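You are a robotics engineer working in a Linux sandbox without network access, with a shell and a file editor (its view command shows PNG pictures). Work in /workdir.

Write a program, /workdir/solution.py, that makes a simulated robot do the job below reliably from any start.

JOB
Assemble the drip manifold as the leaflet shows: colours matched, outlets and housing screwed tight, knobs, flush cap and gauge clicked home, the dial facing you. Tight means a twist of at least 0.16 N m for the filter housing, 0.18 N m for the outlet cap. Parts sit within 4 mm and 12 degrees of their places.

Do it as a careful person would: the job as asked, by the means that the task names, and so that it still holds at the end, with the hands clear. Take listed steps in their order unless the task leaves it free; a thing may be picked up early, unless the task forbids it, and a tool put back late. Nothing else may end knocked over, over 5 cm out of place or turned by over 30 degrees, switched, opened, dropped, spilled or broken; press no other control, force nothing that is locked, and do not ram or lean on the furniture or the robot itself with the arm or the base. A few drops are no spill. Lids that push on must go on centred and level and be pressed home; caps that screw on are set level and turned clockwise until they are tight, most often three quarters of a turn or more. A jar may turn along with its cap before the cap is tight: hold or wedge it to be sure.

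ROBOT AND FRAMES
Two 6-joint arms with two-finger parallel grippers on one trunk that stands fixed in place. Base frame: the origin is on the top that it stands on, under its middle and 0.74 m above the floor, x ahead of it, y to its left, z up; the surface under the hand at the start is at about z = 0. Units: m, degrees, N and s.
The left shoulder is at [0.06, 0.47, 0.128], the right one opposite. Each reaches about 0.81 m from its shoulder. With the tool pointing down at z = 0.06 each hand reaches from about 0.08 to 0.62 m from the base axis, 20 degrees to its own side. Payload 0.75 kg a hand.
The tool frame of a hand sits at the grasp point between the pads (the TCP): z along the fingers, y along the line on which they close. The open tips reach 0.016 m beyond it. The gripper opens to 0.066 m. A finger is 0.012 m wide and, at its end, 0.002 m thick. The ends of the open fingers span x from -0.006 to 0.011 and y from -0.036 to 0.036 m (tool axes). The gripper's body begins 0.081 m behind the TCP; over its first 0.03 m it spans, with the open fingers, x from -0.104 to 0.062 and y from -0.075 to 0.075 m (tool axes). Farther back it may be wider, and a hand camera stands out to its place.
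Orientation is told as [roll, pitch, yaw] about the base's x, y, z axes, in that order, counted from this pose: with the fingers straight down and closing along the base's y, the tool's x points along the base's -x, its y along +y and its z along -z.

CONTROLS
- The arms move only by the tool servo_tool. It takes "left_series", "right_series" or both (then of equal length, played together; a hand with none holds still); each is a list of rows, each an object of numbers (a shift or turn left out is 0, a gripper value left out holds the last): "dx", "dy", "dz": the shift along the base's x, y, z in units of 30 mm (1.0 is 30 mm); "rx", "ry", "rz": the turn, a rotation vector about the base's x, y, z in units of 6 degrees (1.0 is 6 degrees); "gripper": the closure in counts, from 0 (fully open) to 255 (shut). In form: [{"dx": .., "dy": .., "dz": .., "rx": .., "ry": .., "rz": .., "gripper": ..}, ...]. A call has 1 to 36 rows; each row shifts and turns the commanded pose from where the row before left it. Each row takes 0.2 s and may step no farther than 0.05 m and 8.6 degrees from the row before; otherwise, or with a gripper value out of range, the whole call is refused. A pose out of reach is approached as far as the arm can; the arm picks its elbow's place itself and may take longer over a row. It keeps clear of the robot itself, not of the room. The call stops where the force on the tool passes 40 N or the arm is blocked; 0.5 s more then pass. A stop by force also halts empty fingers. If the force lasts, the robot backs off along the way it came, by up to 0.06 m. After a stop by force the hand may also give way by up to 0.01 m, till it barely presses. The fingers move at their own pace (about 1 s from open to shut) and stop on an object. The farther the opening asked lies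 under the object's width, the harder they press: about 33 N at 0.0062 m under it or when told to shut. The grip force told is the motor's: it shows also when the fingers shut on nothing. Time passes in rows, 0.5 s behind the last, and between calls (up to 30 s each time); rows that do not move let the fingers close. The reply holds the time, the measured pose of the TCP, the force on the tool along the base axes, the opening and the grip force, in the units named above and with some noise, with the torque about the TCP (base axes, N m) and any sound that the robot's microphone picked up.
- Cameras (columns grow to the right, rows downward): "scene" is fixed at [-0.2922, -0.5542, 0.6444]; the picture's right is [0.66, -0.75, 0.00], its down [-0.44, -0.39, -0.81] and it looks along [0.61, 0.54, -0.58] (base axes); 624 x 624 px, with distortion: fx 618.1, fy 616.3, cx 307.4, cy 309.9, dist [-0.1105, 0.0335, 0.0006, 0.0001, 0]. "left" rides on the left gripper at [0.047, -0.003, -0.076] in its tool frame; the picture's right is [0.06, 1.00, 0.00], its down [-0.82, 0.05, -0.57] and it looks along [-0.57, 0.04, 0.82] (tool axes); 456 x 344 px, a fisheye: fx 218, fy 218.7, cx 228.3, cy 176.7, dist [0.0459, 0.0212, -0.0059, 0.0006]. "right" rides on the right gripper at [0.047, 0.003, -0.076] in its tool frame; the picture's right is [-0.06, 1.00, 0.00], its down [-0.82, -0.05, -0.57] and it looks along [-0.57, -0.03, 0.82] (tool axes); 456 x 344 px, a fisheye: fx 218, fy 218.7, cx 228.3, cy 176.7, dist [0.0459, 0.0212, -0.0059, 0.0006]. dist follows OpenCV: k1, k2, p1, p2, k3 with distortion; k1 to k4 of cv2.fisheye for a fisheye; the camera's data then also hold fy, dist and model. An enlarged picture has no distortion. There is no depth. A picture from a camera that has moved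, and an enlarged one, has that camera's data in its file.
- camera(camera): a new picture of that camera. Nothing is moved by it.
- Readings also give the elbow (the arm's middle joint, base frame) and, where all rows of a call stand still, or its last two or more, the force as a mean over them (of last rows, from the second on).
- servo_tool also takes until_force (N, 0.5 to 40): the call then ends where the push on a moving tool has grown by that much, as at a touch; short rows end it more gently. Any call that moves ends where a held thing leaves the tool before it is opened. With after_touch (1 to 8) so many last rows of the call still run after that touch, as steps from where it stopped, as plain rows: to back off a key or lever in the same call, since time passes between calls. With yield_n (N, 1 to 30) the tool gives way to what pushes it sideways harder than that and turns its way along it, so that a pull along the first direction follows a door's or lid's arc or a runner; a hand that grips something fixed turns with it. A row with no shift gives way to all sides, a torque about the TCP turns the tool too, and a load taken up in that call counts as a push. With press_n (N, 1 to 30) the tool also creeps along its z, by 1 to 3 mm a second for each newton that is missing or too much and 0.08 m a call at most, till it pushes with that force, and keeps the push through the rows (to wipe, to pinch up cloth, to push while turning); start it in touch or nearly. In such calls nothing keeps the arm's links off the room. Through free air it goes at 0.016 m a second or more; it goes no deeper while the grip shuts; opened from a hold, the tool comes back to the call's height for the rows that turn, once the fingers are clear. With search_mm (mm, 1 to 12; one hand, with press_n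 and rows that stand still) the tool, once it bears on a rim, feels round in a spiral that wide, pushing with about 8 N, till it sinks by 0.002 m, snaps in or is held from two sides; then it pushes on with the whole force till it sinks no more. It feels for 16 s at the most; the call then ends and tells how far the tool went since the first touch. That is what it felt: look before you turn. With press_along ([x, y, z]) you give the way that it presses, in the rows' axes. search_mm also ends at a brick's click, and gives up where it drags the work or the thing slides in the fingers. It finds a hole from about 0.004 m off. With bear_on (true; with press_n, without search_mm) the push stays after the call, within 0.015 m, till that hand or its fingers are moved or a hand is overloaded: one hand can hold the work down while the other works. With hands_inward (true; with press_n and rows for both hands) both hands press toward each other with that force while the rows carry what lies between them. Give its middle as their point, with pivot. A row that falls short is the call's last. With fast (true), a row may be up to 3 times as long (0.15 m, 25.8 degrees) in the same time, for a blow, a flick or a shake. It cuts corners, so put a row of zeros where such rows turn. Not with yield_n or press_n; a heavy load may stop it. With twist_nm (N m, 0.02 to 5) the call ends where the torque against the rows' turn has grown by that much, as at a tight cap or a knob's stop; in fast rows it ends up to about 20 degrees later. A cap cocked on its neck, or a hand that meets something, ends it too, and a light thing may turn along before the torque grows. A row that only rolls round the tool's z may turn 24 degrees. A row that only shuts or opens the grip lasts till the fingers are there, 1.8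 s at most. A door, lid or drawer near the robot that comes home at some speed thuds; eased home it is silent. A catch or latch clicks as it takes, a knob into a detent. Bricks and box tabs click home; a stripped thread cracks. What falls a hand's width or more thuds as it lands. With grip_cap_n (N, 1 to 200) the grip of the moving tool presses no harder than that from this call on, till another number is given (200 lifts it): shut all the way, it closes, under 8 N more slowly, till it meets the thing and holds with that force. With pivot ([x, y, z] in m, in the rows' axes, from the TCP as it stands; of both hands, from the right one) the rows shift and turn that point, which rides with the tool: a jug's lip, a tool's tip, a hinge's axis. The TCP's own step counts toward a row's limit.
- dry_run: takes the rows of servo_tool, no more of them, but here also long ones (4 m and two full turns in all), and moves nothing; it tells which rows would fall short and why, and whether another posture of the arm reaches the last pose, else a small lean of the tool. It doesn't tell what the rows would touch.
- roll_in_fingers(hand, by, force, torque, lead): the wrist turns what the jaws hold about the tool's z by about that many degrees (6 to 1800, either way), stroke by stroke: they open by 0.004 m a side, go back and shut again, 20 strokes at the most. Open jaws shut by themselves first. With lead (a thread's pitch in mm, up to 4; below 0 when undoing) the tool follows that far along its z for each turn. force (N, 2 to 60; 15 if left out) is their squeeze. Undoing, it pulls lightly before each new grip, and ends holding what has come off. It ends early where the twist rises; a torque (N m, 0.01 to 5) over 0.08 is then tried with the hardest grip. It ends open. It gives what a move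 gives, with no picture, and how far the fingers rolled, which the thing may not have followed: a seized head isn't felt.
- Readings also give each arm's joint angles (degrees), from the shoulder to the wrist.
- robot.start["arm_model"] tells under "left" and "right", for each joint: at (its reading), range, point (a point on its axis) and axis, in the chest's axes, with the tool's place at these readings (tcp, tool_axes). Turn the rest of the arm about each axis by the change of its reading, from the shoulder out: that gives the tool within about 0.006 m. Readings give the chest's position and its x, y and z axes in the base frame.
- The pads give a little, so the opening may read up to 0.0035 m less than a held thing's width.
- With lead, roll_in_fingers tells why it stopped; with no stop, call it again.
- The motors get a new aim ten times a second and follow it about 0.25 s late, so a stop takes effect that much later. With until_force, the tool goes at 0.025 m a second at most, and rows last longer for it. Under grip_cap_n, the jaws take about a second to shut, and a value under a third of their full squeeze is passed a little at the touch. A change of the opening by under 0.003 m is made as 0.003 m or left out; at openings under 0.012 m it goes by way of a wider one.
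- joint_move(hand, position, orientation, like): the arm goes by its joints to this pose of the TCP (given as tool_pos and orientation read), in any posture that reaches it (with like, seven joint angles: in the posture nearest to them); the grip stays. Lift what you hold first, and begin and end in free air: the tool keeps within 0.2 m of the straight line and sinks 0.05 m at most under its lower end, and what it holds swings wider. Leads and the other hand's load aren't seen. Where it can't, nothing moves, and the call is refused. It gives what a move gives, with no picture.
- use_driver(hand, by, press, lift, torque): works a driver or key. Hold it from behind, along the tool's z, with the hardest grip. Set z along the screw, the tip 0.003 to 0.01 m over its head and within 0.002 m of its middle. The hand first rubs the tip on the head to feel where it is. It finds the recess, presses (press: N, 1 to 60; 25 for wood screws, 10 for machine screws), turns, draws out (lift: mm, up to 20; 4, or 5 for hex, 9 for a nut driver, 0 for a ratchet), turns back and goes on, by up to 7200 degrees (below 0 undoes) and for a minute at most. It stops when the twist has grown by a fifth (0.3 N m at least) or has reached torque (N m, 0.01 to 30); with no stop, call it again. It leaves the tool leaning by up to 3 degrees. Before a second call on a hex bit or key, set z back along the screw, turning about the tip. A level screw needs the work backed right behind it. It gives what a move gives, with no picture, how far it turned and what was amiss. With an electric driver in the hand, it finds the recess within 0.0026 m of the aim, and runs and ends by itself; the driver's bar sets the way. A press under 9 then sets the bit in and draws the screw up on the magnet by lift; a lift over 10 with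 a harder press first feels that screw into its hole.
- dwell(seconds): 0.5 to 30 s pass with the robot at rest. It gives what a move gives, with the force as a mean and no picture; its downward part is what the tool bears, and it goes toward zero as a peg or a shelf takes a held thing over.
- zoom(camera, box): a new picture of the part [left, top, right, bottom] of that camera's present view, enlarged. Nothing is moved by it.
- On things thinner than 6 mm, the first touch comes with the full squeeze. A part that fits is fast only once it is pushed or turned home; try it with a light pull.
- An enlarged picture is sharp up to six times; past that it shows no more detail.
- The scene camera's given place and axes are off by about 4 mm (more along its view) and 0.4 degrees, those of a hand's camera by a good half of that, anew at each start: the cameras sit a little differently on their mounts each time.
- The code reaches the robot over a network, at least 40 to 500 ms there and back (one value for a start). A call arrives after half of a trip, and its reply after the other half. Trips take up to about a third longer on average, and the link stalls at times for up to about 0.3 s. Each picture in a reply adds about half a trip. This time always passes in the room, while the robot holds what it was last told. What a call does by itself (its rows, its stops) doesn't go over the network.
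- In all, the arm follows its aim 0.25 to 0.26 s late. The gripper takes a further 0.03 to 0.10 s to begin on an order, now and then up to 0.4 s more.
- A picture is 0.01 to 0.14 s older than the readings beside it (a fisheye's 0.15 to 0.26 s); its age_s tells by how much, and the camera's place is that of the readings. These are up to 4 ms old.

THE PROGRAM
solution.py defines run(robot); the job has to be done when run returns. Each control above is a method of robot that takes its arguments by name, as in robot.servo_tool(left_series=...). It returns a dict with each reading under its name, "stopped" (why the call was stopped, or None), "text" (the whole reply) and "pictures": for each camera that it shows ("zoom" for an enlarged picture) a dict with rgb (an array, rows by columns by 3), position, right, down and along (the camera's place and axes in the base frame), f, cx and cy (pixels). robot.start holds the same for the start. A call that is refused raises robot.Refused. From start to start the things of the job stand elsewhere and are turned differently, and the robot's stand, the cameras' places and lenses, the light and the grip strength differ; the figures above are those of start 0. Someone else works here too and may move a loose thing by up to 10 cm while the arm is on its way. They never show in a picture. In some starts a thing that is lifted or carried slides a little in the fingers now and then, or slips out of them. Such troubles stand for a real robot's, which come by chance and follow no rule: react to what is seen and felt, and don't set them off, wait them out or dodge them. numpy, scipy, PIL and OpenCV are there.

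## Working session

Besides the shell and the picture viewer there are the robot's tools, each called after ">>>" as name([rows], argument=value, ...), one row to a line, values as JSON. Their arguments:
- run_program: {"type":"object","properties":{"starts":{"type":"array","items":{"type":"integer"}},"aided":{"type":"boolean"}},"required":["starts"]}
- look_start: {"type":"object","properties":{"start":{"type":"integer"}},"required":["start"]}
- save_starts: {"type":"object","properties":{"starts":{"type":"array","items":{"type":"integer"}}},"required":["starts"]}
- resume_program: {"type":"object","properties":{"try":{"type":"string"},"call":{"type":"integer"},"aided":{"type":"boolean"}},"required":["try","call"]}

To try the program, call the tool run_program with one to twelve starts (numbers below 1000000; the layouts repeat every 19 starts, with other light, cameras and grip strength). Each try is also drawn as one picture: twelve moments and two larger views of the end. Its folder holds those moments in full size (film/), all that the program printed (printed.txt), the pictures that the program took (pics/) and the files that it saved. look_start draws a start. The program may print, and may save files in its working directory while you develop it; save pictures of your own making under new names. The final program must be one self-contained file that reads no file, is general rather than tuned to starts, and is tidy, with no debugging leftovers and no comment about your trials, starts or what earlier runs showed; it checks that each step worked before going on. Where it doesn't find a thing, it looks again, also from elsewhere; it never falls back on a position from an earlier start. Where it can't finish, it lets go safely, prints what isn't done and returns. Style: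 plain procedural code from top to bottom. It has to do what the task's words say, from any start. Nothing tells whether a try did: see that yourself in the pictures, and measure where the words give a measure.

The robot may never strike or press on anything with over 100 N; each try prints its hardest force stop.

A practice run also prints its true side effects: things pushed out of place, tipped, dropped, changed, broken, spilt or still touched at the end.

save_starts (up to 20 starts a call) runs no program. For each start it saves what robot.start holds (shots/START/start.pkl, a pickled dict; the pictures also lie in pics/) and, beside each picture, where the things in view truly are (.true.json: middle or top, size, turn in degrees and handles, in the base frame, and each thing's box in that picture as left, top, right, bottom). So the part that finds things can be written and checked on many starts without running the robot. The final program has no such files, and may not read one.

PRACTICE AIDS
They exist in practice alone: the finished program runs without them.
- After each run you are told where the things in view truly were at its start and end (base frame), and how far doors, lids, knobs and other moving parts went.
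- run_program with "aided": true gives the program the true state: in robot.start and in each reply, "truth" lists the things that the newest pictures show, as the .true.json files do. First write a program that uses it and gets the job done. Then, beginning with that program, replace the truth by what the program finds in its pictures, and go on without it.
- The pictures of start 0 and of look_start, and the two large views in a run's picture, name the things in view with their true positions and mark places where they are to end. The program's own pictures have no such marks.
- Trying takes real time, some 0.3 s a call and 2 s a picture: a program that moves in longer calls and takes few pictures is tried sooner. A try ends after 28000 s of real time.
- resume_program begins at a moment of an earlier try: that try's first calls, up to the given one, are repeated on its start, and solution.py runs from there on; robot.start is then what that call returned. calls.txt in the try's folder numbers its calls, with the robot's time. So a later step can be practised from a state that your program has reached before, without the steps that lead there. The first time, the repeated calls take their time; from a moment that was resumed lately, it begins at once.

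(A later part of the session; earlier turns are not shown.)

```bash
cd /workdir && cat src/s1_math.py src/s4_arm.py src/s5_sight.py
```

```text
"""Assembles the drip manifold as its leaflet shows.

Every thing is described by a few rods and boxes. Their edges are matched with the hand cameras' pictures. That tells
where the parts lie, how they sit in the fingers and, from the manifold, where the hands truly are.
Poses are 4x4 matrices in metres, in the base frame. Shapes are given in millimetres.
"""
from collections import namedtuple
from types import SimpleNamespace

import cv2
import numpy as np
from numpy.linalg import inv, norm
from scipy.spatial.transform import Rotation

MM = 0.001
DEG = np.pi / 180
HANDS = ('left', 'right')


class Trouble(Exception):
    """A step did not work."""


# ---------------------------------------------------------------- poses

def unit(v):
    v = np.asarray(v, float)
    return v / (norm(v, axis=-1, keepdims=True) + 1e-15)


def shifted(x=0.0, y=0.0, z=0.0):
    pose = np.eye(4)
    pose[:3, 3] = x, y, z
    return pose


def turned(x=0.0, y=0.0, z=0.0):
    """The turn by a rotation vector."""
    pose = np.eye(4)
    pose[:3, :3] = cv2.Rodrigues(np.array([x, y, z], float))[0]
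    return pose


def from_twist(twist):
    return shifted(*twist[:3]) @ turned(*twist[3:])


def to_twist(pose):
    return np.r_[pose[:3, 3], Rotation.from_matrix(pose[:3, :3]).as_rotvec()]


def difference(goal, pose):
    """Shift and turn, along the base's axes, that take pose to goal."""
    return np.r_[goal[:3, 3] - pose[:3, 3], Rotation.from_matrix(goal[:3, :3] @ pose[:3, :3].T).as_rotvec()]


def carry(pose, points):
    return np.asarray(points, float) @ pose[:3, :3].T + pose[:3, 3]


def moved_to(pose, point):
    return shifted(*(point - pose[:3, 3])) @ pose


def wrap(angle):
    return (angle + np.pi) % (2 * np.pi) - np.pi


def heading(vector):
    return np.arctan2(vector[1], vector[0])


def angle_between(a, b):
    return np.arccos(np.clip(unit(a) @ unit(b), -1, 1))


def aligning(a, b):
    """The least turn that lays direction a on direction b."""
    return turned(*unit(np.cross(a, b)) * angle_between(a, b))


def pointing(point, yaw, lean=0.0):
    """A tool pose with the fingers down, then leaned so that they point ahead, along the yaw."""
    return shifted(*point) @ turned(z=yaw) @ turned(y=np.pi - lean)


# ---------------------------------------------------------------- the arms

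GIVE = np.array([0.45, 0.455, 0.4, 1.3, 0.8, 2.5]) * DEG         # how far each joint trails its command, per N m
PLAY = GIVE * [[-0.25, -2.5, -1.7, -0.11, -0.33, -0.04], [0.3, 1.7, 1.4, 0.11, 0.35, 0.04]]      # by friction alone
LOWEST = np.array([-170, -80, 20, -150, 18, -168]) * DEG         # joint angles as joints_for counts them
HIGHEST = np.array([170, 76, 160, 150, 118, 168]) * DEG
STILL = [{}]


def tool_reading(reply, hand):
    pose = shifted(*reply[hand + '_tool_pos'])
    pose[:3, :3] = Rotation.from_euler('xyz', reply[hand + '_orientation'], degrees=True).as_matrix() * (-1, 1, -1)
    return pose


def camera_reading(pic):
    pose = shifted(*pic['position'])
    pose[:3, :3] = Rotation.from_matrix(np.array([pic['right'], pic['down'], pic['along']]).T).as_matrix()
    return pose


def new_arm(start, hand):
    model, lens = start['arm_model'][hand], dict(start['pictures'][hand])
    shoulder, elbow, wrist = (np.array(model['point'][joint]) for joint in (1, 3, 5))
    lens['size'] = lens.pop('rgb').shape[1::-1]
    return SimpleNamespace(
        hand=hand, side=np.sign(shoulder[1]), shoulder=shoulder + start['chest position'], lens=lens,
        lengths=(norm(elbow - shoulder), norm(wrist - elbow), norm(model['tcp'] - wrist)),
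        mount=inv(tool_reading(start, hand)) @ camera_reading(lens), errors=3 + 21 * HANDS.index(hand),
        held=None, gain=np.ones(3))


def pose_for(arm, joints):
    upper, fore, hand = arm.lengths
    elbow = shifted(*arm.shoulder) @ turned(z=joints[0]) @ turned(y=joints[1]) @ shifted(z=upper)
    wrist = elbow @ turned(y=joints[2]) @ shifted(z=fore)
    return wrist @ turned(z=joints[3]) @ turned(y=joints[4]) @ turned(z=joints[5]) @ shifted(z=hand)


def joints_for(arm, pose):
    """Waist, shoulder, elbow, forearm roll, wrist pitch and wrist roll. Out of reach, the elbow is straight."""
    upper, fore, hand = arm.lengths
    wrist = pose[:3, 3] - hand * pose[:3, 2] - arm.shoulder
    elbow = np.arccos(np.clip((wrist @ wrist - upper ** 2 - fore ** 2) / (2 * upper * fore), -1, 1))
    shoulder = np.arctan2(norm(wrist[:2]), wrist[2]) - np.arctan2(fore * np.sin(elbow), upper + fore * np.cos(elbow))
    rest = (inv(turned(z=heading(wrist)) @ turned(y=shoulder + elbow)) @ pose)[:3, :3]
    return np.array([heading(wrist), shoulder, elbow, heading(rest[:, 2]), np.arccos(np.clip(rest[2, 2], -1, 1)),
                     np.arctan2(rest[2, 1], -rest[2, 0])])


def leeway(arm, pose):
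    """How far the joints are from their limits. Below zero, the pose is out of reach."""
    joints = joints_for(arm, pose)
    return min((joints - LOWEST).min(), (HIGHEST - joints).min())


# The readings are off. A Kalman filter holds the manifold's x, y and yaw and, for each arm, the offsets of its joints
# (6), of its base (3), of its camera (6) and a rest that changes as the arm moves (6).
ARM_DOUBT = np.r_[np.array([1, 0.6, 0.8, 2.5, 2, 3]) * DEG, 0.7 * MM, 0.7 * MM, 3 * MM,
                  np.full(3, 2.2 * MM), np.full(3, 0.25 * DEG), np.full(3, 0.6 * MM), np.full(3, 0.15 * DEG)]


def true_tool(arm, reading, errors):
    own = errors[arm.errors:]
    return shifted(*own[6:9]) @ pose_for(arm, joints_for(arm, reading) + own[:6]) @ from_twist(own[15:21])


def true_mount(arm, errors):
    return arm.mount @ from_twist(errors[arm.errors + 9:arm.errors + 15])


def true_board(errors):
    return shifted(*errors[:2]) @ turned(z=errors[2])


def tool_pose(job, arm):
    return true_tool(arm, tool_reading(job.reply, arm.hand), job.errors)


def reading_for(job, arm, pose):
    own = job.errors[arm.errors:]
    return pose_for(arm, joints_for(arm, shifted(*-own[6:9]) @ pose @ inv(from_twist(own[15:21]))) - own[:6])


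def note_reply(job, reply):
    """Keeps the newest readings. The passing part of an arm's error fades with the way that it has gone."""
    for arm in job.arms:
        way = difference(tool_reading(reply, arm.hand), tool_reading(job.reply, arm.hand))
        fade = np.ones(len(job.errors))
        passing = slice(arm.errors + 15, arm.errors + 21)
        fade[passing] = np.exp(-norm(way[:3]) / 0.15 - norm(way[3:]) / 1.0)
        job.errors *= fade
        job.doubt *= np.outer(fade, fade)
        job.doubt[passing, passing] += np.diag((1 - fade[passing] ** 2) * ARM_DOUBT[15:] ** 2)
    job.reply = reply


def row_of(step):
    return dict(zip(('dx', 'dy', 'dz', 'rx', 'ry', 'rz'), map(float, np.r_[step[:3] / 0.03, step[3:] / (6 * DEG)])))


def rows_through(arm, commands, stride=0.045, turn=8.4):
    """Rows that lead the joints' commands from the first set of angles through the others."""
    rows, poses = [], [pose_for(arm, command) for command in commands]
    for here, there in zip(poses, poses[1:]):
        step = difference(there, here)
        count = int(np.ceil(max(norm(step[:3]) / stride, norm(step[3:]) / (turn * DEG), 1e-6)))
        rows += [row_of(step / count)] * count
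    return rows


def servo(job, arm, rows, **options):
    """Plays rows. Returns why the call stopped, if it did."""
    for first in range(0, len(rows), 36):
        note_reply(job, job.robot.servo_tool(**{arm.hand + '_series': rows[first:first + 36]}, **options))
        if job.reply['stopped']:
            break
    return job.reply['stopped']


def joints_at(job, arm, pose):
    return joints_for(arm, reading_for(job, arm, pose))


def joint_state(job, arm):
    """The joints' angles and, reckoned from the motors' torque, how far their commands lead them."""
    joints = joints_for(arm, tool_reading(job.reply, arm.hand))
    wrists = [pose_for(arm, joints + step) @ shifted(z=-arm.lengths[2]) for step in np.eye(7, 6, -1) * 1e-6]
    slopes = np.array([difference(wrist, wrists[0]) for wrist in wrists[1:]]) / 1e-6
    force = job.reply.get(arm.hand + '_mean force', job.reply[arm.hand + '_ft_force'])
    lead = -GIVE * (slopes @ np.r_[force, job.reply[arm.hand + '_wrist_torque']])
    return joints, 0.4 * lead + 0.6 * np.clip(lead, *PLAY)


def commands_for(job, arm, path):
    """The present command, and those that take the joints along a path in spite of their friction."""
    here, lead = joint_state(job, arm)
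    commands = [here + lead]
    for there in path:
        here, lead = there, np.clip(lead + 6 * (there - here), *PLAY)
        commands.append(there + lead)
    return commands


def follow(job, arm, poses, stride=0.045, **options):
    commands = commands_for(job, arm, [joints_at(job, arm, pose) for pose in poses])
    return servo(job, arm, rows_through(arm, commands, stride) + STILL, **options)


def relax(job, arm):
    """Takes the command back to where the arm is, so that it presses no more."""
    joints, lead = joint_state(job, arm)
    servo(job, arm, rows_through(arm, [joints + lead, joints]))

# ---------------------------------------------------------------- looking

# A finger as the hulls of its blade and its knuckle: z, half its width, and its inner and outer face (mm).
FINGER = [[(17, 6.8, -0.7, 3.5), (-40, 17.5, 1, 24), (-62, 17.5, 3, 24)],
          [(-34, 15, 4, 33), (-40, 21, 4, 35), (-52, 22, 4, 35), (-90, 16, 4, 38)]]


def finger_hulls(opening):
    return [np.array([(x * width, side * (opening / 2 / MM + face), z) for z, width, *faces in hull
                      for face in faces for x in (-1, 1)]) * MM for hull in FINGER for side in (-1, 1)]


def place_picture(job, arm, pic):
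    """Gives a picture its camera's best known pose and marks what the fingers hide."""
    mount = true_mount(arm, job.errors)
    pic['tool'] = true_tool(arm, pic['reading'], job.errors)
    pic['pose'] = pic['tool'] @ mount
    hidden = np.zeros(pic['rgb'].shape[:2], np.uint8)
    for hull in finger_hulls(pic['opening']):
        points = carry(inv(mount), np.vstack([(hull[:, None] * share + hull * (1 - share)).reshape(-1, 3)
                                              for share in (0.25, 0.5)]))
        corners = np.clip(project(pic, points[points[:, 2] > 0.004]), -3000, 3000).astype(np.int32)
        cv2.fillConvexPoly(hidden, cv2.convexHull(corners), 1)
    if pic.get('model') == 'fisheye':
        rows, columns = np.indices(hidden.shape)
        hidden[np.hypot(columns - pic['cx'], rows - pic['cy']) > 0.545 * hidden.shape[1]] = 1
    pic['hidden'] = cv2.dilate(hidden, np.ones((5, 5), np.uint8)) > 0


def take_picture(job, arm, middle=None, radius=None):
    """The hand camera's whole view, or an enlarged part that holds a ball."""
    if middle is None:
        pic = dict(job.robot.camera(camera=arm.hand)['pictures'][arm.hand])
    else:
        seen = carry(inv(tool_pose(job, arm) @ true_mount(arm, job.errors)), middle)
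        half = np.clip(arm.lens['f'] * np.arctan(radius / norm(seen)), 38, 170)
        centre = np.clip(project(arm.lens, seen), half, np.array(arm.lens['size']) - half)
        pic = dict(job.robot.zoom(camera=arm.hand, box=np.r_[centre - half, centre + half].tolist())['pictures']['zoom'])
        pic.update(cx=pic['cx'] - 0.5, cy=pic['cy'] - 0.5)
    pic.update(reading=camera_reading(pic) @ inv(arm.mount), opening=job.reply[arm.hand + '_opening'], soft={})
    place_picture(job, arm, pic)
    return pic


def surroundings(job, but=None):
    """The solids of everything known, except the manifold and one thing."""
    solids = list(GROUND)
    for thing in job.things:
        if thing is not but:
            solids += placed(thing.shape, pose_of(job, thing))
    return solids


def pose_of(job, thing):
    """Things that are held, or mounted, ride with what carries them."""
    if thing.arm:
        return tool_pose(job, thing.arm) @ thing.pose
    return true_board(job.errors) @ thing.pose if thing.mounted else thing.pose


def sight_board(job, arm, pic):
    """Corrects the filter by the manifold's edges in a picture. Tells whether they were found."""
    def seen(errors):
        return inv(true_tool(arm, pic['reading'], errors) @ true_mount(arm, errors)) @ true_board(errors)

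    back = inv(seen(job.errors))
    slopes = np.array([to_twist(back @ seen(job.errors + step)) for step in np.eye(len(job.errors)) * 1e-6]).T / 1e-6
    doubt = slopes @ job.doubt @ slopes.T
    fit = find_shape(pic, job.manifold, true_board(job.errors), surroundings(job), doubt)
    surprise = np.sqrt(fit.twist @ inv(doubt) @ fit.twist)
    DEV.log('board', arm.hand, 'match', fit.match, fit.count, 'surprise', surprise, 'move', (carry(fit.pose, fit.middle) - carry(true_board(job.errors), fit.middle)) / MM, fit.twist[3:] / DEG)  #D
    if fit.match < 0.5 or fit.count < 45 or surprise > 9:
        return False
    gain = job.doubt @ slopes.T @ inv(doubt)
    for _ in range(3):
        job.errors = job.errors + gain @ to_twist(inv(pic['pose'] @ seen(job.errors)) @ fit.pose)
    job.doubt = job.doubt - gain @ (doubt - fit.doubt) @ gain.T
    passing = slice(arm.errors + 15, arm.errors + 21)
    job.doubt[passing, passing] += np.diag(ARM_DOUBT[15:] ** 2) / 10
    place_picture(job, arm, pic)
    return True
```

```bash
cd /workdir && cat src/s6_find.py src/s7_move.py
```

```text
# ---------------------------------------------------------------- finding things

PALETTE = dict(COLOURS, table=TABLE, board=BOARD, wood=WOOD, brass=BRASS, white=WHITE, clear=CLEAR)
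SORTS = list(PALETTE) + ['black', 'unseen']


def chroma(colours):
    logs = np.log(np.asarray(colours, np.float32) + 8)
    return logs[..., ::2] - logs[..., 1:2]


def sorts_of(colours):
    """The number, in SORTS, of each colour."""
    sorts = ((chroma(colours)[..., None, :] - chroma(list(PALETTE.values()))) ** 2).sum(-1).argmin(-1)
    return np.where(np.max(colours, -1) < 58, SORTS.index('black'), sorts)


def over_table(points):
    return (abs(points[..., 1]) < 0.56) & (points[..., 0] > -0.08) & (points[..., 0] < 0.68)


def sort_pixels(arm, pic):
    """Sorts a picture's pixels by colour. The table's colour makes up for the light and the camera's cast."""
    if 'sorts' not in pic:
        pixels = np.argwhere(~pic['hidden'][::6, ::6])[:, ::-1] * 6
        colours = softened(pic)[pixels[:, 1], pixels[:, 0]][over_table(at_height(pic, pixels, 0))]
        tones = chroma(colours)
        greenish = (norm(tones - chroma(TABLE / arm.gain), axis=1) < 0.15) & (colours[:, 1] > 60)
        if greenish.sum() > 200:
            arm.gain = TABLE / np.median(colours[greenish], axis=0)
        pic['sorts'] = np.where(pic['hidden'], SORTS.index('unseen'), sorts_of(softened(pic) * arm.gain))
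    return pic['sorts']


AKIN = np.eye(len(SORTS))
for one, other in (('white', 'clear'), ('white', 'board'), ('brass', 'wood'), ('orange', 'wood'), ('blue', 'clear'),
                   ('green', 'black'), ('blue', 'black'), ('red', 'black'), ('clear', 'white'), ('wood', 'board')):
    AKIN[SORTS.index(one), SORTS.index(other)] = 0.5
CUBE = np.array([(x, y, z) for x in (-1, 1) for y in (-1, 1) for z in (-1, 1)])


def likeness(pic, shape, pose, backdrop=()):
    """How well the sorted pixels agree with a shape at a pose, and how much of the shape is in view."""
    to_camera = inv(pic['pose'])
    solids = placed(shape, to_camera @ pose)
    corners = np.vstack([carry(solid.frame, CUBE) for solid in solids])
    if corners[:, 2].min() < 0.01:
        corners = corners[corners[:, 2] > 0.01]
    if len(corners) < 4:
        return 0.0, 0.0
    corners = np.clip(project(pic, corners), -150, 600)
    low, size = corners.min(0), np.ptp(corners, axis=0) + 1
    low, size = low - 0.12 * size.min(), size + 0.24 * size.min()
    pixels = low + size * np.indices((36, 36)).reshape(2, -1).T / 35
    _, _, which = cast(solids + placed(backdrop, to_camera), rays(pic, pixels), to_camera[:3, 2])
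    inside, seen = (which >= 0) & (which < len(shape)), in_view(pic, pixels, 0) & (which < len(shape))
    if (inside & seen).sum() < 10:
        return 0.0, 0.0
    u, v = pixels[seen].astype(int).T
    found, wanted = pic['sorts'][v, u], sorts_of([solid.colour for solid in shape])
    agreeing = AKIN[wanted[which[seen]], found][inside[seen]].sum()
    stray = np.isin(found[~inside[seen]], wanted).sum()
    return agreeing / ((inside & seen).sum() + stray), (inside & seen).sum() / inside.sum()


def climb(score, pose, stride, turn, rounds):
    """Slides and turns a pose on the table, in ever smaller steps, while its score rises."""
    best = score(pose)
    for _ in range(rounds):
        for x, y, yaw in ((1, 0, 0), (-1, 0, 0), (0, 1, 0), (0, -1, 0), (0, 0, 1), (0, 0, -1))[:6 if turn else 4]:
            while True:
                tried = moved_to(turned(z=yaw * turn) @ pose, pose[:3, 3] + (x * stride, y * stride, 0))
                value = score(tried)
                if value <= best:
                    break
                best, pose = value, tried
        stride, turn = stride * 0.6, turn * 0.6
    return best, pose


def resting(shape, pose):
    """The pose, raised or lowered until the shape just touches the table."""
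    lows = [solid.frame[2, 3] - abs(solid.frame[2, 2]) - (norm if solid.round else np.sum)(abs(solid.frame[2, :2]))
            for solid in placed(shape, pose)]
    return shifted(z=-min(lows)) @ pose


# For each kind of thing: the colours that it is sought by, and the tilts in which it can rest (degrees).
KINDS = {'knob': (['white'], (0, 90)), 'insert': (list(COLOURS), (0, 75, 180)), 'cap': (['black'], (0, 90)),
         'screen': (['white', 'clear'], (0, 90)), 'housing': (['clear', 'white'], (0, 96)),
         'flush cap': (['brass'], (0, 90)), 'gauge': (['brass'], (-90,)), 'marker': (list(COLOURS), (90,)),
         'stand': (['wood'], (0,)), 'rack': (['wood'], (0,))}
ROUND = ('knob', 'insert', 'cap', 'screen', 'housing', 'flush cap')


def new_thing(kind, colour, pose):
    return SimpleNamespace(kind=kind, colour=colour, shape=part_shape(kind, colour), pose=pose, arm=None, mounted=False,
                           likeness=1.0, grain=0.0)


def guesses_for(pic, sort, pixel, area):
    """Things, in each way that they can rest, whose parts of that colour would show as this patch."""
    for kind, (sought_by, tilts) in KINDS.items():
        if sort not in sought_by:
            continue
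        colour = sort if sort in COLOURS else None
        shape = part_shape(kind, colour)
        own = [solid for solid in shape if SORTS[sorts_of(solid.colour)] in sought_by]
        sizes = np.array([np.sort(norm(solid.frame[:3, :3], axis=0))[1:].prod() * 4 for solid in own])
        middle = np.average([solid.frame[:3, 3] for solid in own], axis=0, weights=sizes)
        for tilt in tilts:
            for yaw in [0] if kind in ROUND and tilt in (0, 180) else np.arange(0, 360, 30):
                pose = resting(shape, turned(z=yaw * DEG) @ turned(y=tilt * DEG))
                spot = at_height(pic, pixel, carry(pose, middle)[2])
                if 0.12 < area * (norm(spot - pic['pose'][:3, 3]) / pic['f']) ** 2 / sizes.sum() < 2.6:
                    yield new_thing(kind, colour, shifted(*spot - carry(pose, middle)) @ pose)


def is_upright(pose):
    return pose[2, 2] > 0.9


def refine(job, pic, thing, shift=3.0):
    """Lays a resting thing's edges on the picture's."""
    axes = np.kron(np.eye(2), thing.pose[:3, :3])
    spins = thing.kind in ROUND and abs(thing.pose[2, 2]) > 0.9
    doubt = axes.T @ spread((shift, shift, 1.5), (0.7, 0.7, 0.01 if spins else 6)) @ axes
    backdrop = surroundings(job, thing) + placed(job.manifold, true_board(job.errors))
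    fit = find_shape(pic, thing.shape, thing.pose, backdrop, doubt)
    DEV.keep(pic)  #D
    if fit.match > 0.3:
        thing.pose = fit.pose
    return fit


def scan(job, arm, pic):
    """Brings the list of loose things up to date with a picture."""
    sorts, eye = sort_pixels(arm, pic).copy(), pic['pose'][:3, 3]
    fixed = placed(job.manifold, true_board(job.errors)) + job.fixtures
    fixed += [solid for thing in job.things if not is_loose(thing) for solid in placed(thing.shape, pose_of(job, thing))]
    grid = np.indices(sorts.shape)[::-1, ::3, ::3]
    pixels = grid.reshape(2, -1).T
    covered = (cast(placed(fixed, inv(pic['pose'])), rays(pic, pixels), np.zeros(3))[2] >= 0)
    covered |= ~over_table(at_height(pic, pixels, 0))
    covered = cv2.dilate(covered.reshape(grid.shape[1:]).astype(np.uint8), np.ones((3, 3), np.uint8))
    sorts[cv2.resize(covered, sorts.shape[::-1], interpolation=cv2.INTER_NEAREST) > 0] = SORTS.index('unseen')
    pic = dict(pic, sorts=sorts, hidden=sorts == SORTS.index('unseen'), _ovs=pic.setdefault('_ovs', []))
    found = []
    for sort in ('wood', 'brass', 'black', 'white', 'clear', *COLOURS):
        mask = cv2.morphologyEx((sorts == SORTS.index(sort)).astype(np.uint8), cv2.MORPH_OPEN, np.ones((3, 3), np.uint8))
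        _, _, stats, centres = cv2.connectedComponentsWithStats(mask)
        for area, centre in zip(stats[1:, cv2.CC_STAT_AREA], centres[1:]):
            guesses = list(guesses_for(pic, sort, centre, area))
            guesses.sort(key=lambda guess: -likeness(pic, guess.shape, guess.pose)[0])
            best = {}
            for guess in guesses:
                best.setdefault((guess.kind, round(guess.pose[2, 2], 1)), guess)
            for guess in list(best.values())[:3]:
                spins = guess.kind in ROUND and abs(guess.pose[2, 2]) > 0.9
                guess.likeness, guess.pose = climb(lambda pose: likeness(pic, guess.shape, pose)[0], guess.pose, 3 * MM,
                                                   0 if spins else 10 * DEG, 2)
                guess.grain = norm(guess.pose[:3, 3] - eye) / pic['f']
                if guess.likeness > 0.45 and likeness(pic, guess.shape, guess.pose)[1] > 0.8:
                    found.append(guess)
    return found


def is_loose(thing):
    return not (thing.arm or thing.mounted)

# ---------------------------------------------------------------- moving about

# The gripper's rail, its two cameras and the wrist, as boxes in the tool's frame (mm).
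HAND_BOXES = [(-25, 25, -75, 75, -105, -81), (47, 62, -10, 10, -95, -70), (-104, -25, -22, 22, -150, -90),
              (-35, 35, -35, 35, -230, -105)]
HAND_BODY = np.array([(x, y, z) for x0, x1, y0, y1, z0, z1 in HAND_BOXES for x in np.linspace(x0, x1, 4)
                      for y in np.linspace(y0, y1, 2 + (y1 - y0) // 20) for z in np.linspace(z0, z1, 3)]) * MM
TIP = 0.016
OVERHEAD = 0.165
RUN_UP = np.array([0.5, 1.2, 1.0, 0.6, 0.8, 0.6]) * DEG
SHOULDER = np.eye(6)[1]


def hand_points(opening):
    """Points on the hand's surface, in the tool's frame."""
    points = [HAND_BODY]
    for hull in FINGER:
        levels = np.array(hull)[::-1]
        z = np.linspace(levels[0, 0], levels[-1, 0], 12)
        width, inner, outer = (np.interp(z, levels[:, 0], column) for column in levels.T[1:])
        points += [np.c_[x * width, side * (opening / 2 / MM + face), z] * MM
                   for x in (-1, 0, 1) for face in (inner, outer) for side in (-1, 1)]
    return np.vstack(points)


def shape_points(shape):
    """Points on a shape's surface."""
    around = np.arange(8) * np.pi / 4
    ring = np.c_[np.cos(around), np.sin(around)]
    return np.vstack([carry(solid.frame, np.c_[ring if solid.round else ring.round(), np.full(8, z)])
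                      for solid in shape for z in (-1, 0, 1)])


def clearance(points, solids, enough=0.03):
    """The least distance between points and solids, as far as it is under what is enough."""
    frames = np.array([solid.frame for solid in solids])
    extent = abs(frames[:, :3, :3]).sum(2) + enough
    near = ((frames[:, :3, 3] + extent > points.min(0)) & (frames[:, :3, 3] - extent < points.max(0))).all(1)
    for number in np.flatnonzero(near):
        halves = norm(frames[number, :3, :3], axis=0)
        local = abs((points - frames[number, :3, 3]) @ (frames[number, :3, :3] / halves))
        beyond = local - halves
        if solids[number].round:
            beyond[:, :2] = (norm(local[:, :2], axis=1) - halves[0])[:, None] * (1, 0) - (0, 1)
        enough = min(enough, (norm(np.maximum(beyond, 0), axis=1) + np.minimum(beyond.max(1), 0)).min())
    return enough


def obstacles(job, but=None):
    """Everything that stands on the table, except one thing."""
    solids = placed(job.manifold, true_board(job.errors)) + job.fixtures
    return solids + [solid for thing in job.things if thing is not but and not thing.arm
                     for solid in placed(thing.shape, pose_of(job, thing))]


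def set_grip(job, arm, opening, force=200):
    count = float(np.clip((0.066 - opening) / 0.00026, 0, 255))
    servo(job, arm, [{'gripper': count}], grip_cap_n=force)
    return job.reply[arm.hand + '_opening']


def within_reach(arm, pose):
    """The pose, drawn towards the middle of the arm's range until the arm can take it."""
    outward = unit((pose[:3, 3] - arm.shoulder) * (1, 1, 0))
    for shift in np.arange(0, 0.2, 0.005):
        for tried in (shifted(*-shift * outward) @ pose, shifted(*shift * outward) @ pose):
            if leeway(arm, tried) >= 0:
                return tried
    return pose


def overhead(arm, pose):
    """The pose, raised until hand and load pass over everything."""
    points = hand_points(0.066)
    if arm.held:
        points = np.vstack([points, carry(arm.held.pose, shape_points(arm.held.shape))])
    return within_reach(arm, shifted(z=max(0, OVERHEAD - carry(pose, points)[:, 2].min())) @ pose)


def travel(job, arm, goal):
    """Goes up, across and down to a pose."""
    here = tool_pose(job, arm)
    first, last = (joints_for(arm, overhead(arm, pose)) for pose in (here, goal))
    shares = np.linspace(0, 1, 2 + int(abs(last - first).max() / (16 * DEG)))
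    across = [overhead(arm, pose_for(arm, first + share * (last - first))) for share in shares]
    rise = within_reach(arm, shifted(z=min(0.05, across[0][2, 3] - here[2, 3])) @ here)
    above = within_reach(arm, shifted(z=min(0.05, across[-1][2, 3] - goal[2, 3])) @ goal)
    if follow(job, arm, [rise] + across + [above, goal]):
        raise Trouble('the %s arm was stopped on its way: %s' % (arm.hand, job.reply['stopped']))


def approach(job, arm, goal, back=0.02, again=False, stride=0.005):
    """Friction swallows small moves and fast ones scatter. So this one takes a run-up from above and arrives slowly."""
    there = joints_at(job, arm, goal)
    run_up = there - joints_at(job, arm, within_reach(arm, shifted(z=back) @ goal))
    run_up = np.where(run_up < -0.3 * RUN_UP, -1, 1) * np.maximum(abs(run_up), RUN_UP)
    lead = joint_state(job, arm)[1] if again else np.where(run_up > 0, PLAY[1], PLAY[0])
    rows = rows_through(arm, commands_for(job, arm, [there - run_up]) + [there - run_up + lead])
    rows.insert(-1, {})
    return servo(job, arm, rows + rows_through(arm, [there - run_up + lead, there + lead], stride) + STILL)
```

```bash
cd /workdir && cat exp/common.py exp/skills.py exp/e7.py exp/e8.py dev/hooks.py dev/off.py dev/lg.py build.py v.sh
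```

```text
import pickle, json, glob
DEV.Solid=Solid
NAMES={'filter screen':'screen','flow insert':'insert','filter housing':'housing','pressure gauge':'gauge','outlet cap':'cap','valve knob':'knob','flush cap':'flush cap','line marker':'marker'}
def dev_truth(s):
    T={}
    for f in glob.glob(f'/workdir/shots/{s%19}/pics/*.true.json'):
        for t in json.load(open(f))['things']: T[(t['name'],tuple(t['centre']))]=t
    return list(T.values())
def dev_start():
    import os
    return int(os.getcwd().split('start')[-1].split('_')[0])
def dev_resume(robot,run,call):
    job=SimpleNamespace(**pickle.load(open(glob.glob(f'/workdir/runs/{run:03d}_*/cp/{call}.pkl')[0],'rb'))); job.robot=Rec(robot,call); return job
def dev_job(robot):
    robot=Rec(robot); start=robot.start
    job=SimpleNamespace(robot=robot,reply=start,arms=[new_arm(start,h) for h in HANDS],errors=np.zeros(45),things=[],fixtures=[])
    job.doubt=np.diag(np.r_[.01,.01,.03,ARM_DOUBT,ARM_DOUBT]**2); job.manifold=manifold_shape(list(COLOURS))
    tr=dev_truth(dev_start()); m=[t for t in tr if t['name']=='drip manifold'][0]
    B=shifted(*m['centre'])@turned(z=(m['yaw']+90)*DEG)@shifted(.012,.022,-.039); job.errors[:3]=B[0,3],B[1,3],heading(B[:,0])
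    for t in tr:
        k=NAMES.get(t['name'])
        if k in('knob','cap','screen','flush cap','insert'): job.things.append(new_thing(k,'green' if k=='insert' else None,shifted(*t['centre'][:2])))
    for arm in job.arms:
        other=job.arms[arm is job.arms[0]]; s=arm.side
        follow(job,other,[pointing([.3,-.5*s,.26],0,0)])
        for x,y,z,yaw,lean in ((.36,.14,.23,0,0),(.38,.12,.17,-90,0),(.32,.10,.16,-45,25),(.36,.12,.17,50,0)):
            follow(job,arm,[pointing([x,y*s,z],yaw*s*DEG,lean*DEG)]); pic=take_picture(job,arm); sight_board(job,arm,pic); DEV.show(pic,'cal')
            if z>.2:
                sort_pixels(arm,pic)
    return job
def rep(job,arm,tag=''):
    r=job.reply; h=arm.hand; p=inv(true_board(job.errors))@tool_pose(job,arm)
    DEV.log(tag,'M',p[:3,3]/MM,'z',p[:3,2]/DEG*[1,1,0],'F',np.array(r[h+'_ft_force']),'T',np.array(r[h+'_wrist_torque']),'open',r[h+'_opening']/MM,r[h+'_grip_force'],'|',r['stopped'],'|',[l for l in r['text'].split('\n') if not l.startswith(('left_','right_','chest','clock','left joints','right joints'))])
def extra(r): return {k:v for k,v in r.items() if not k.startswith(('left_','right_','chest','text','pictures','clock','left joints','right joints','stopped','truth'))}
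def rep(job,arm,tag=''):
    r=job.reply; h=arm.hand; p=inv(true_board(job.errors))@tool_pose(job,arm)
    DEV.log(tag,'t',r['clock'],'M',p[:3,3]/MM,'z',p[:2,2]/DEG,'F',np.array(r.get(h+'_mean force',r[h+'_ft_force'])),'T',np.array(r[h+'_wrist_torque']),'open',r[h+'_opening']/MM,r[h+'_grip_force'],'|',r['stopped'],'|',extra(r))
def side_look(job,arm,spot,tag,radius=.03,yaw=20,lean=50,back=.04):
    P=carry(true_board(job.errors),spot); travel(job,arm,pointing(P+(0,0,.03),yaw*DEG,lean*DEG)@shifted(z=-back)); servo(job,arm,STILL)
    pic=take_picture(job,arm); sight_board(job,arm,pic); pic=take_picture(job,arm,P,radius); DEV.show(pic,tag)
def look_at(job,arm,t,radius,shift):
    pic=take_picture(job,arm,carry(t.pose,[0,0,.01]),radius)
    DEV.case(job,arm,pic,'look '+t.kind,i=[x is t for x in job.things].index(True)); fit=refine(job,pic,t,shift); DEV.log('look',t.kind,t.pose[:3,3]/MM,fit.match,fit.count,'in tool',(inv(tool_pose(job,arm))@t.pose)[:3,3]/MM); DEV.show(pic,'look'); return fit
def dev_pick(job,arm,t,yaw,lean,tips,width,hover=.05):
    grip=lambda up: pointing(t.pose[:3,3]+(0,0,tips+up),yaw,lean)@shifted(z=-TIP)
    set_grip(job,arm,min(width+.022,.066))
    travel(job,arm,grip(hover)); rep(job,arm,'hover')
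    look_at(job,arm,t,.055,5)
    for k in range(3):
        approach(job,arm,grip(0 if k else .002),.03 if k==0 else .02,k>0); e=difference(tool_pose(job,arm),grip(0))[:3]/MM; DEV.log('err',e)
        if abs(e).max()<2: break
    look_at(job,arm,t,.045,2)
    set_grip(job,arm,0); rep(job,arm,'shut')
    t.pose=inv(tool_pose(job,arm))@t.pose; t.pose[1,3]=0; t.arm=arm; arm.held=t
    in_hand(job,arm)
    follow(job,arm,[within_reach(arm,shifted(z=.05)@tool_pose(job,arm))]); rep(job,arm,'lifted'); in_hand(job,arm)
def in_hand(job,arm,pic=None,radius=.045):
    t=arm.held; pose=pose_of(job,t)
    if pic is None: pic=take_picture(job,arm,carry(pose,[0,0,.01]),radius)
    axes=np.kron(np.eye(2),t.pose[:3,:3]); doubt=axes.T@spread((2,1,1.5),(2,3,.01))@axes
    DEV.case(job,arm,pic,'hand '+t.kind); fit=find_shape(pic,t.shape,pose,surroundings(job,t)+placed(job.manifold,true_board(job.errors)),doubt); DEV.keep(pic); DEV.show(pic,'hand')
    if fit.match>.3: t.pose=inv(pic['tool'])@fit.pose
    DEV.log('in hand',t.pose[:3,3]/MM,t.pose[:3,2]/DEG,fit.match,fit.count)
def dev_align(job,arm,spot,yaw,gap=.005):
    t=arm.held
    def goal(up):
        axis=t.pose[:3,2]; tool=pointing([0,0,0],yaw,0); tool=aligning(tool[:3,:3]@axis,[0,0,1])@tool
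        return moved_to(tool,carry(true_board(job.errors),spot)+(0,0,up)-carry(tool,t.pose[:3,3]))
    travel(job,arm,goal(.035)); pic=take_picture(job,arm); sight_board(job,arm,pic); DEV.show(pic,'board')
    approach(job,arm,goal(.008))
    for k in range(5):
        if k<1:
            pic=take_picture(job,arm,carry(true_board(job.errors),spot),.06); sight_board(job,arm,pic); DEV.keep(pic); in_hand(job,arm,pic)
        approach(job,arm,goal(gap),again=True); p=inv(true_board(job.errors))@pose_of(job,t); e=(p[:3,3]-spot)/MM; DEV.log('align',e,p[:3,2]/DEG)
        if norm(e[:2])<.9: break
    pic=take_picture(job,arm,carry(true_board(job.errors),spot),.03); DEV.show(pic,'aligned')
def dev_find(job,arm,kind,view):
    travel(job,arm,view); pic=take_picture(job,arm); sight_board(job,arm,pic); DEV.show(pic,'find')
    F=sorted([f for f in scan(job,arm,pic) if f.kind==kind and is_upright(f.pose)],key=lambda f:-f.likeness); DEV.log('found',str([(f.pose[:2,3].round(3).tolist(),round(f.likeness,2)) for f in F]))
    job.things.append(F[0]); return F[0]
def where(job,t,spot): p=inv(true_board(job.errors))@pose_of(job,t); return '%s tilt %s'%(np.round((p[:3,3]-spot)/MM,1),np.round(p[:2,2]/DEG,1))
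def snap(job,arm,spot,tag,radius=.045):
    pic=take_picture(job,arm,carry(true_board(job.errors),spot),radius); DEV.show(pic,tag); DEV.case(job,arm,pic,tag)
def let_go(job,arm,width):
    t=arm.held; t.pose=inv(true_board(job.errors))@pose_of(job,t); t.mounted=True; t.arm=arm.held=None
    relax(job,arm); rep(job,arm,'relaxed'); set_grip(job,arm,width+.012); rep(job,arm,'open'); follow(job,arm,[within_reach(arm,shifted(z=.06)@tool_pose(job,arm))])
def refine_m(job,arm,t,spot):
    pic=take_picture(job,arm,carry(true_board(job.errors),spot),.06); sight_board(job,arm,pic); DEV.keep(pic)
    t.pose=shifted(*spot[:2],t.pose[2,3])
    fit=find_shape(pic,t.shape,pose_of(job,t),surroundings(job,t)+placed(job.manifold,true_board(job.errors)),spread((.5,.5,4),(1,1,.01))); DEV.show(pic,'refit')
    t.pose=inv(true_board(job.errors))@fit.pose; return where(job,t,spot),fit.match
def dev_down(job,arm,spot,n,step=.005):
    r=norm((tool_pose(job,arm)[:3,3]-arm.shoulder)[:2])
    for k in range(n):
        c=sum(joint_state(job,arm)); servo(job,arm,rows_through(arm,[c,c+SHOULDER*step/r])+STILL); rep(job,arm,'down '+where(job,arm.held,spot))
def resume2(robot,run,cp,call):
    job=dev_resume(robot,run,cp); DEV.n=call; servo(job,job.arms[0],STILL)
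    for t in job.things: t.shape=part_shape(t.kind,t.colour)
    return job
def run(robot):
    job=dev_resume(robot,24,121); arm=job.arms[1]
    spot=np.array([0,LINES[2],87])*MM; R=np.eye(6)[5]
    def roll(a,turn=8.4,**k):
        c=sum(joint_state(job,arm)); servo(job,arm,rows_through(arm,[c+R*a*DEG*i/4 for i in range(5)],turn=turn)+STILL*2,**k); rep(job,arm,'roll %.1f j6 %.1f'%(job.reply['right_joint angles'][6],joint_state(job,arm)[0][5]/DEG))
    roll(-300,23)
    set_grip(job,arm,0); rep(job,arm,'shut'); DEV.checkpoint(job,'regrip')
    for k in range(24):
        roll(13)
        if job.reply['stopped'] or 'heard' in job.reply : break
    snap(job,arm,spot,'turned'); DEV.checkpoint(job,'turned')
def run(robot):
    robot=Rec(robot); start=robot.start
    job=SimpleNamespace(robot=robot,reply=start,arms=[new_arm(start,h) for h in HANDS],errors=np.zeros(45),doubt=np.eye(45))
    arm=job.arms[1]; R=np.eye(6)[5]
    goal=pointing([.40,-.11,.16],47*DEG,0); Rz=turned(z=-heading(goal[:3,3]-arm.shoulder))[:3,:3]
    def show(tag):
        p=tool_pose(job,arm); j,l=joint_state(job,arm)
        DEV.log(tag,job.reply['clock'],'e',Rz@(p[:3,3]-goal[:3,3])/MM,(Rz@p[:3,2])[:2]/DEG,'j6',j[5]/DEG,'tau',l/GIVE,str({k:v for k,v in job.reply.items() if 'hand' in k}))
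    def roll(a,turn=8.4,**k):
        c=sum(joint_state(job,arm)); n=int(np.ceil(abs(a)/turn)); servo(job,arm,rows_through(arm,[c+R*a*DEG*i/n for i in range(n+1)],turn=24)+STILL,**k); show('roll %d %d'%(a,turn))
    follow(job,arm,[within_reach(arm,shifted(z=.045)@goal)]); approach(job,arm,goal); show('at')
    for a in (40,40,40,35,-40,-40,-75,-40,-40,-40,-35,40,40,75): roll(a)
    approach(job,arm,goal); show('at')
    for a in (155,-155,-155,155,155,-310,310): roll(a,23)
import pickle, numpy as np, cv2, time, os
def mk(*a): return DEV.Solid(*a)
class P(pickle.Pickler):
    def reducer_override(s,o): return (mk,tuple(o)) if type(o).__name__=='Solid' else NotImplemented
class Dev:
    n=0; on=False; last=None; ims=[]; f=None; rob=None; k=0
    def log(s,*a):
        if not s.on: return
        if s.f is None: s.f=open('dev.txt','w')
        t=[(np.array2string(np.asarray(x,float),precision=2,suppress_small=True,max_line_width=300) if isinstance(x,(np.ndarray,list)) and np.asarray(x).dtype.kind in 'fi' else f'{x:.2f}' if isinstance(x,float) else str(x)) for x in a]
        s.f.write(f'#{s.calls()} '+' '.join(t)+'\n'); s.f.flush()
    def calls(s): return s.n
    def overlay(s,pic,uv,good): pic['_ov']=(uv,good)
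    def keep(s,pic): pic.setdefault('_ovs',[]).append(pic.pop('_ov',(np.zeros((0,2)),np.zeros(0,bool))))
    def draw(s,pic):
        if '_ov' in pic: s.keep(pic)
        im=np.clip(pic['rgb'].astype(np.float32)*1.25,0,255).astype(np.uint8)
        for uv,good in pic.get('_ovs',[]):
            for p,g in zip(uv,good):
                if abs(p).max()<2000: cv2.circle(im,(int(round(p[0])),int(round(p[1]))),0 if g else 1,(0,255,0) if g else (255,0,255),-1)
        return im
    def show(s,pic,tag):
        if not s.on: return
        os.makedirs('ov',exist_ok=True); s.k+=1
        cv2.imwrite(f'ov/{pic.get("_n",0):04d}_{tag.replace(" ","_")}.jpg',s.draw(pic)[...,::-1],[1,88])
    def case(s,job,arm,pic,tag,**kw):
        if not s.on: return
        d={k:v for k,v in vars(job).items() if k!='robot'}; p={k:v for k,v in pic.items() if k not in('sorts','_ovs','_ov','hidden')}; p['soft']={}
        os.makedirs('cases',exist_ok=True); f=open(f'cases/{pic.get("_n",0):04d}_{tag.replace(" ","_")}.pkl','wb'); P(f).dump((d,arm,p,kw)); f.close()
    def checkpoint(s,job,tag):
        if not s.on: return
        d={k:v for k,v in vars(job).items() if k!='robot'}
        os.makedirs('cp',exist_ok=True); f=open(f'cp/{s.n}.pkl','wb'); P(f).dump(d); f.close(); s.log('CHECKPOINT',tag,'t',round(time.time()-s.t0),'cpu',round(time.process_time()))
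DEV=Dev(); DEV.t0=time.time()
class Rec:
    def __init__(s,robot,n=0):
        s.r=robot; s.start=robot.start; s.Refused=robot.Refused; s.f=open('log.pkl','wb'); DEV.n=n; DEV.on=True; s._w('start',{},robot.start)
    def _w(s,n,kw,r):
        r=dict(r)
        if 'pictures' in r: r['pictures']={c:{k:(v if k!='rgb' else None) for k,v in p.items()} for c,p in r['pictures'].items()}
        r.pop('scene',0); r.pop('left',0); r.pop('right',0); r.pop('zoom',0)
        pickle.dump((n,kw,r),s.f); s.f.flush()
    def __getattr__(s,n):
        fn=getattr(s.r,n)
        def g(**kw):
            try: r=fn(**kw)
            except s.Refused as e:
                DEV.log('REFUSED',n,e); raise
            DEV.n+=1; s._w(n,kw,r)
            for p in r.get('pictures',{}).values(): p['_n']=DEV.n
            return r
        return g
import sys; sys.path.insert(0,'/workdir'); sys.path.insert(0,'/workdir/dev')
import pickle, json, glob, time, os
from solution import *
DEV.Solid=Solid
np.set_printoptions(precision=2,suppress=True,linewidth=220)
def truth(s):
    T={}
    for f in glob.glob(f'/workdir/shots/{s%19}/pics/*.true.json'):
        for t in json.load(open(f))['things']: T[(t['name'],tuple(t['centre']))]=t
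    return list(T.values())
class Fake:
    def camera(s,camera): return {'pictures':{camera:s.pic}}
def newjob(start):
    job=SimpleNamespace(robot=Fake(),reply=start,arms=[new_arm(start,h) for h in HANDS],errors=np.zeros(45),things=[])
    job.doubt=np.diag(np.r_[.02,.02,.05,ARM_DOUBT,ARM_DOUBT]**2); job.manifold=manifold_shape(list(COLOURS)); return job
def trueboard(s):
    m=[t for t in truth(s) if t['name']=='drip manifold'][0]
    return shifted(*m['centre'])@turned(z=(m['yaw']+90)*DEG)@shifted(.012,.022,-.039)
def mont(ims,cols,out):
    h=max(i.shape[0] for i in ims); w=max(i.shape[1] for i in ims); M=np.zeros((h*((len(ims)+cols-1)//cols),w*cols,3),np.uint8)
    for k,i in enumerate(ims): M[k//cols*h:k//cols*h+i.shape[0],k%cols*w:k%cols*w+i.shape[1]]=i
    cv2.imwrite(out,M[...,::-1])
def edge_of_mask(im,pic):
    e=cv2.morphologyEx(pic['hidden'].astype(np.uint8),cv2.MORPH_GRADIENT,np.ones((2,2),np.uint8))>0; im[e]=(255,255,0); return im
def case(f):
    d,arm,pic,kw=pickle.load(open(f,'rb')); job=SimpleNamespace(**d); place_picture(job,arm,pic); return job,arm,pic,kw
def verbose(): DEV.log=lambda *a: print(*[np.round(x,2) if isinstance(x,(float,np.ndarray)) else x for x in a])
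from off import *
def load(run):
    f=open(glob.glob(f'/workdir/runs/{run}*/log.pkl')[0],'rb'); L=[]
    while True:
        try: L.append(pickle.load(f))
        except EOFError: return L
def arms_of():
    st=pickle.load(open('/workdir/shots/0/start.pkl','rb')); return {h:new_arm(st,h) for h in HANDS}
def commands(L,h):
    """integrate rows; yields (n,name,kw,reply,command pose)"""
    c=tool_reading(L[0][2],h)
    for n,(name,kw,r) in enumerate(L):
        for row in kw.get(h+'_series',[]):
            c=moved_to(turned(*[row.get(k,0)*6*DEG for k in('rx','ry','rz')])@c,c[:3,3]+[row.get(k,0)*.03 for k in('dx','dy','dz')])
        yield n,name,kw,r,c
import sys,glob,re
mode=sys.argv[1]; out=sys.argv[2] if len(sys.argv)>2 and sys.argv[2]!='-' else 'solution.py'
src=''.join(open(f).read().rstrip('\n')+'\n\n' for f in sorted(glob.glob('/workdir/src/s*.py')))
lines=[]
for l in src.split('\n'):
    if l.endswith('#D'):
        if mode=='final': continue
    lines.append(l)
src='\n'.join(lines).rstrip('\n')+'\n'
src=re.sub(r'\n{2,}(# -{20,})',r'\n\n\n\1',src)
if mode!='final':
    src=src.replace("import cv2\n","import sys; sys.path.insert(0,'/workdir/dev')\nfrom hooks import DEV, Rec\nimport cv2\n",1)
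    for f in sys.argv[3:]: src+='\n'+open(f).read()
open('/workdir/'+out,'w').write(src)
#!/bin/bash
# v.sh run [skip] [cols] [width]
d=$(ls -d /workdir/runs/$1* | head -1)
grep -v ' step want' $d/dev.txt | cut -c1-${W:-300}
python /workdir/tmp/mont.py /workdir/tmp/a.png ${3:-4} ${4:-340} $(ls $d/ov/* | tail -n +$((${2:-0}+1)) | head -${N:-16})
```

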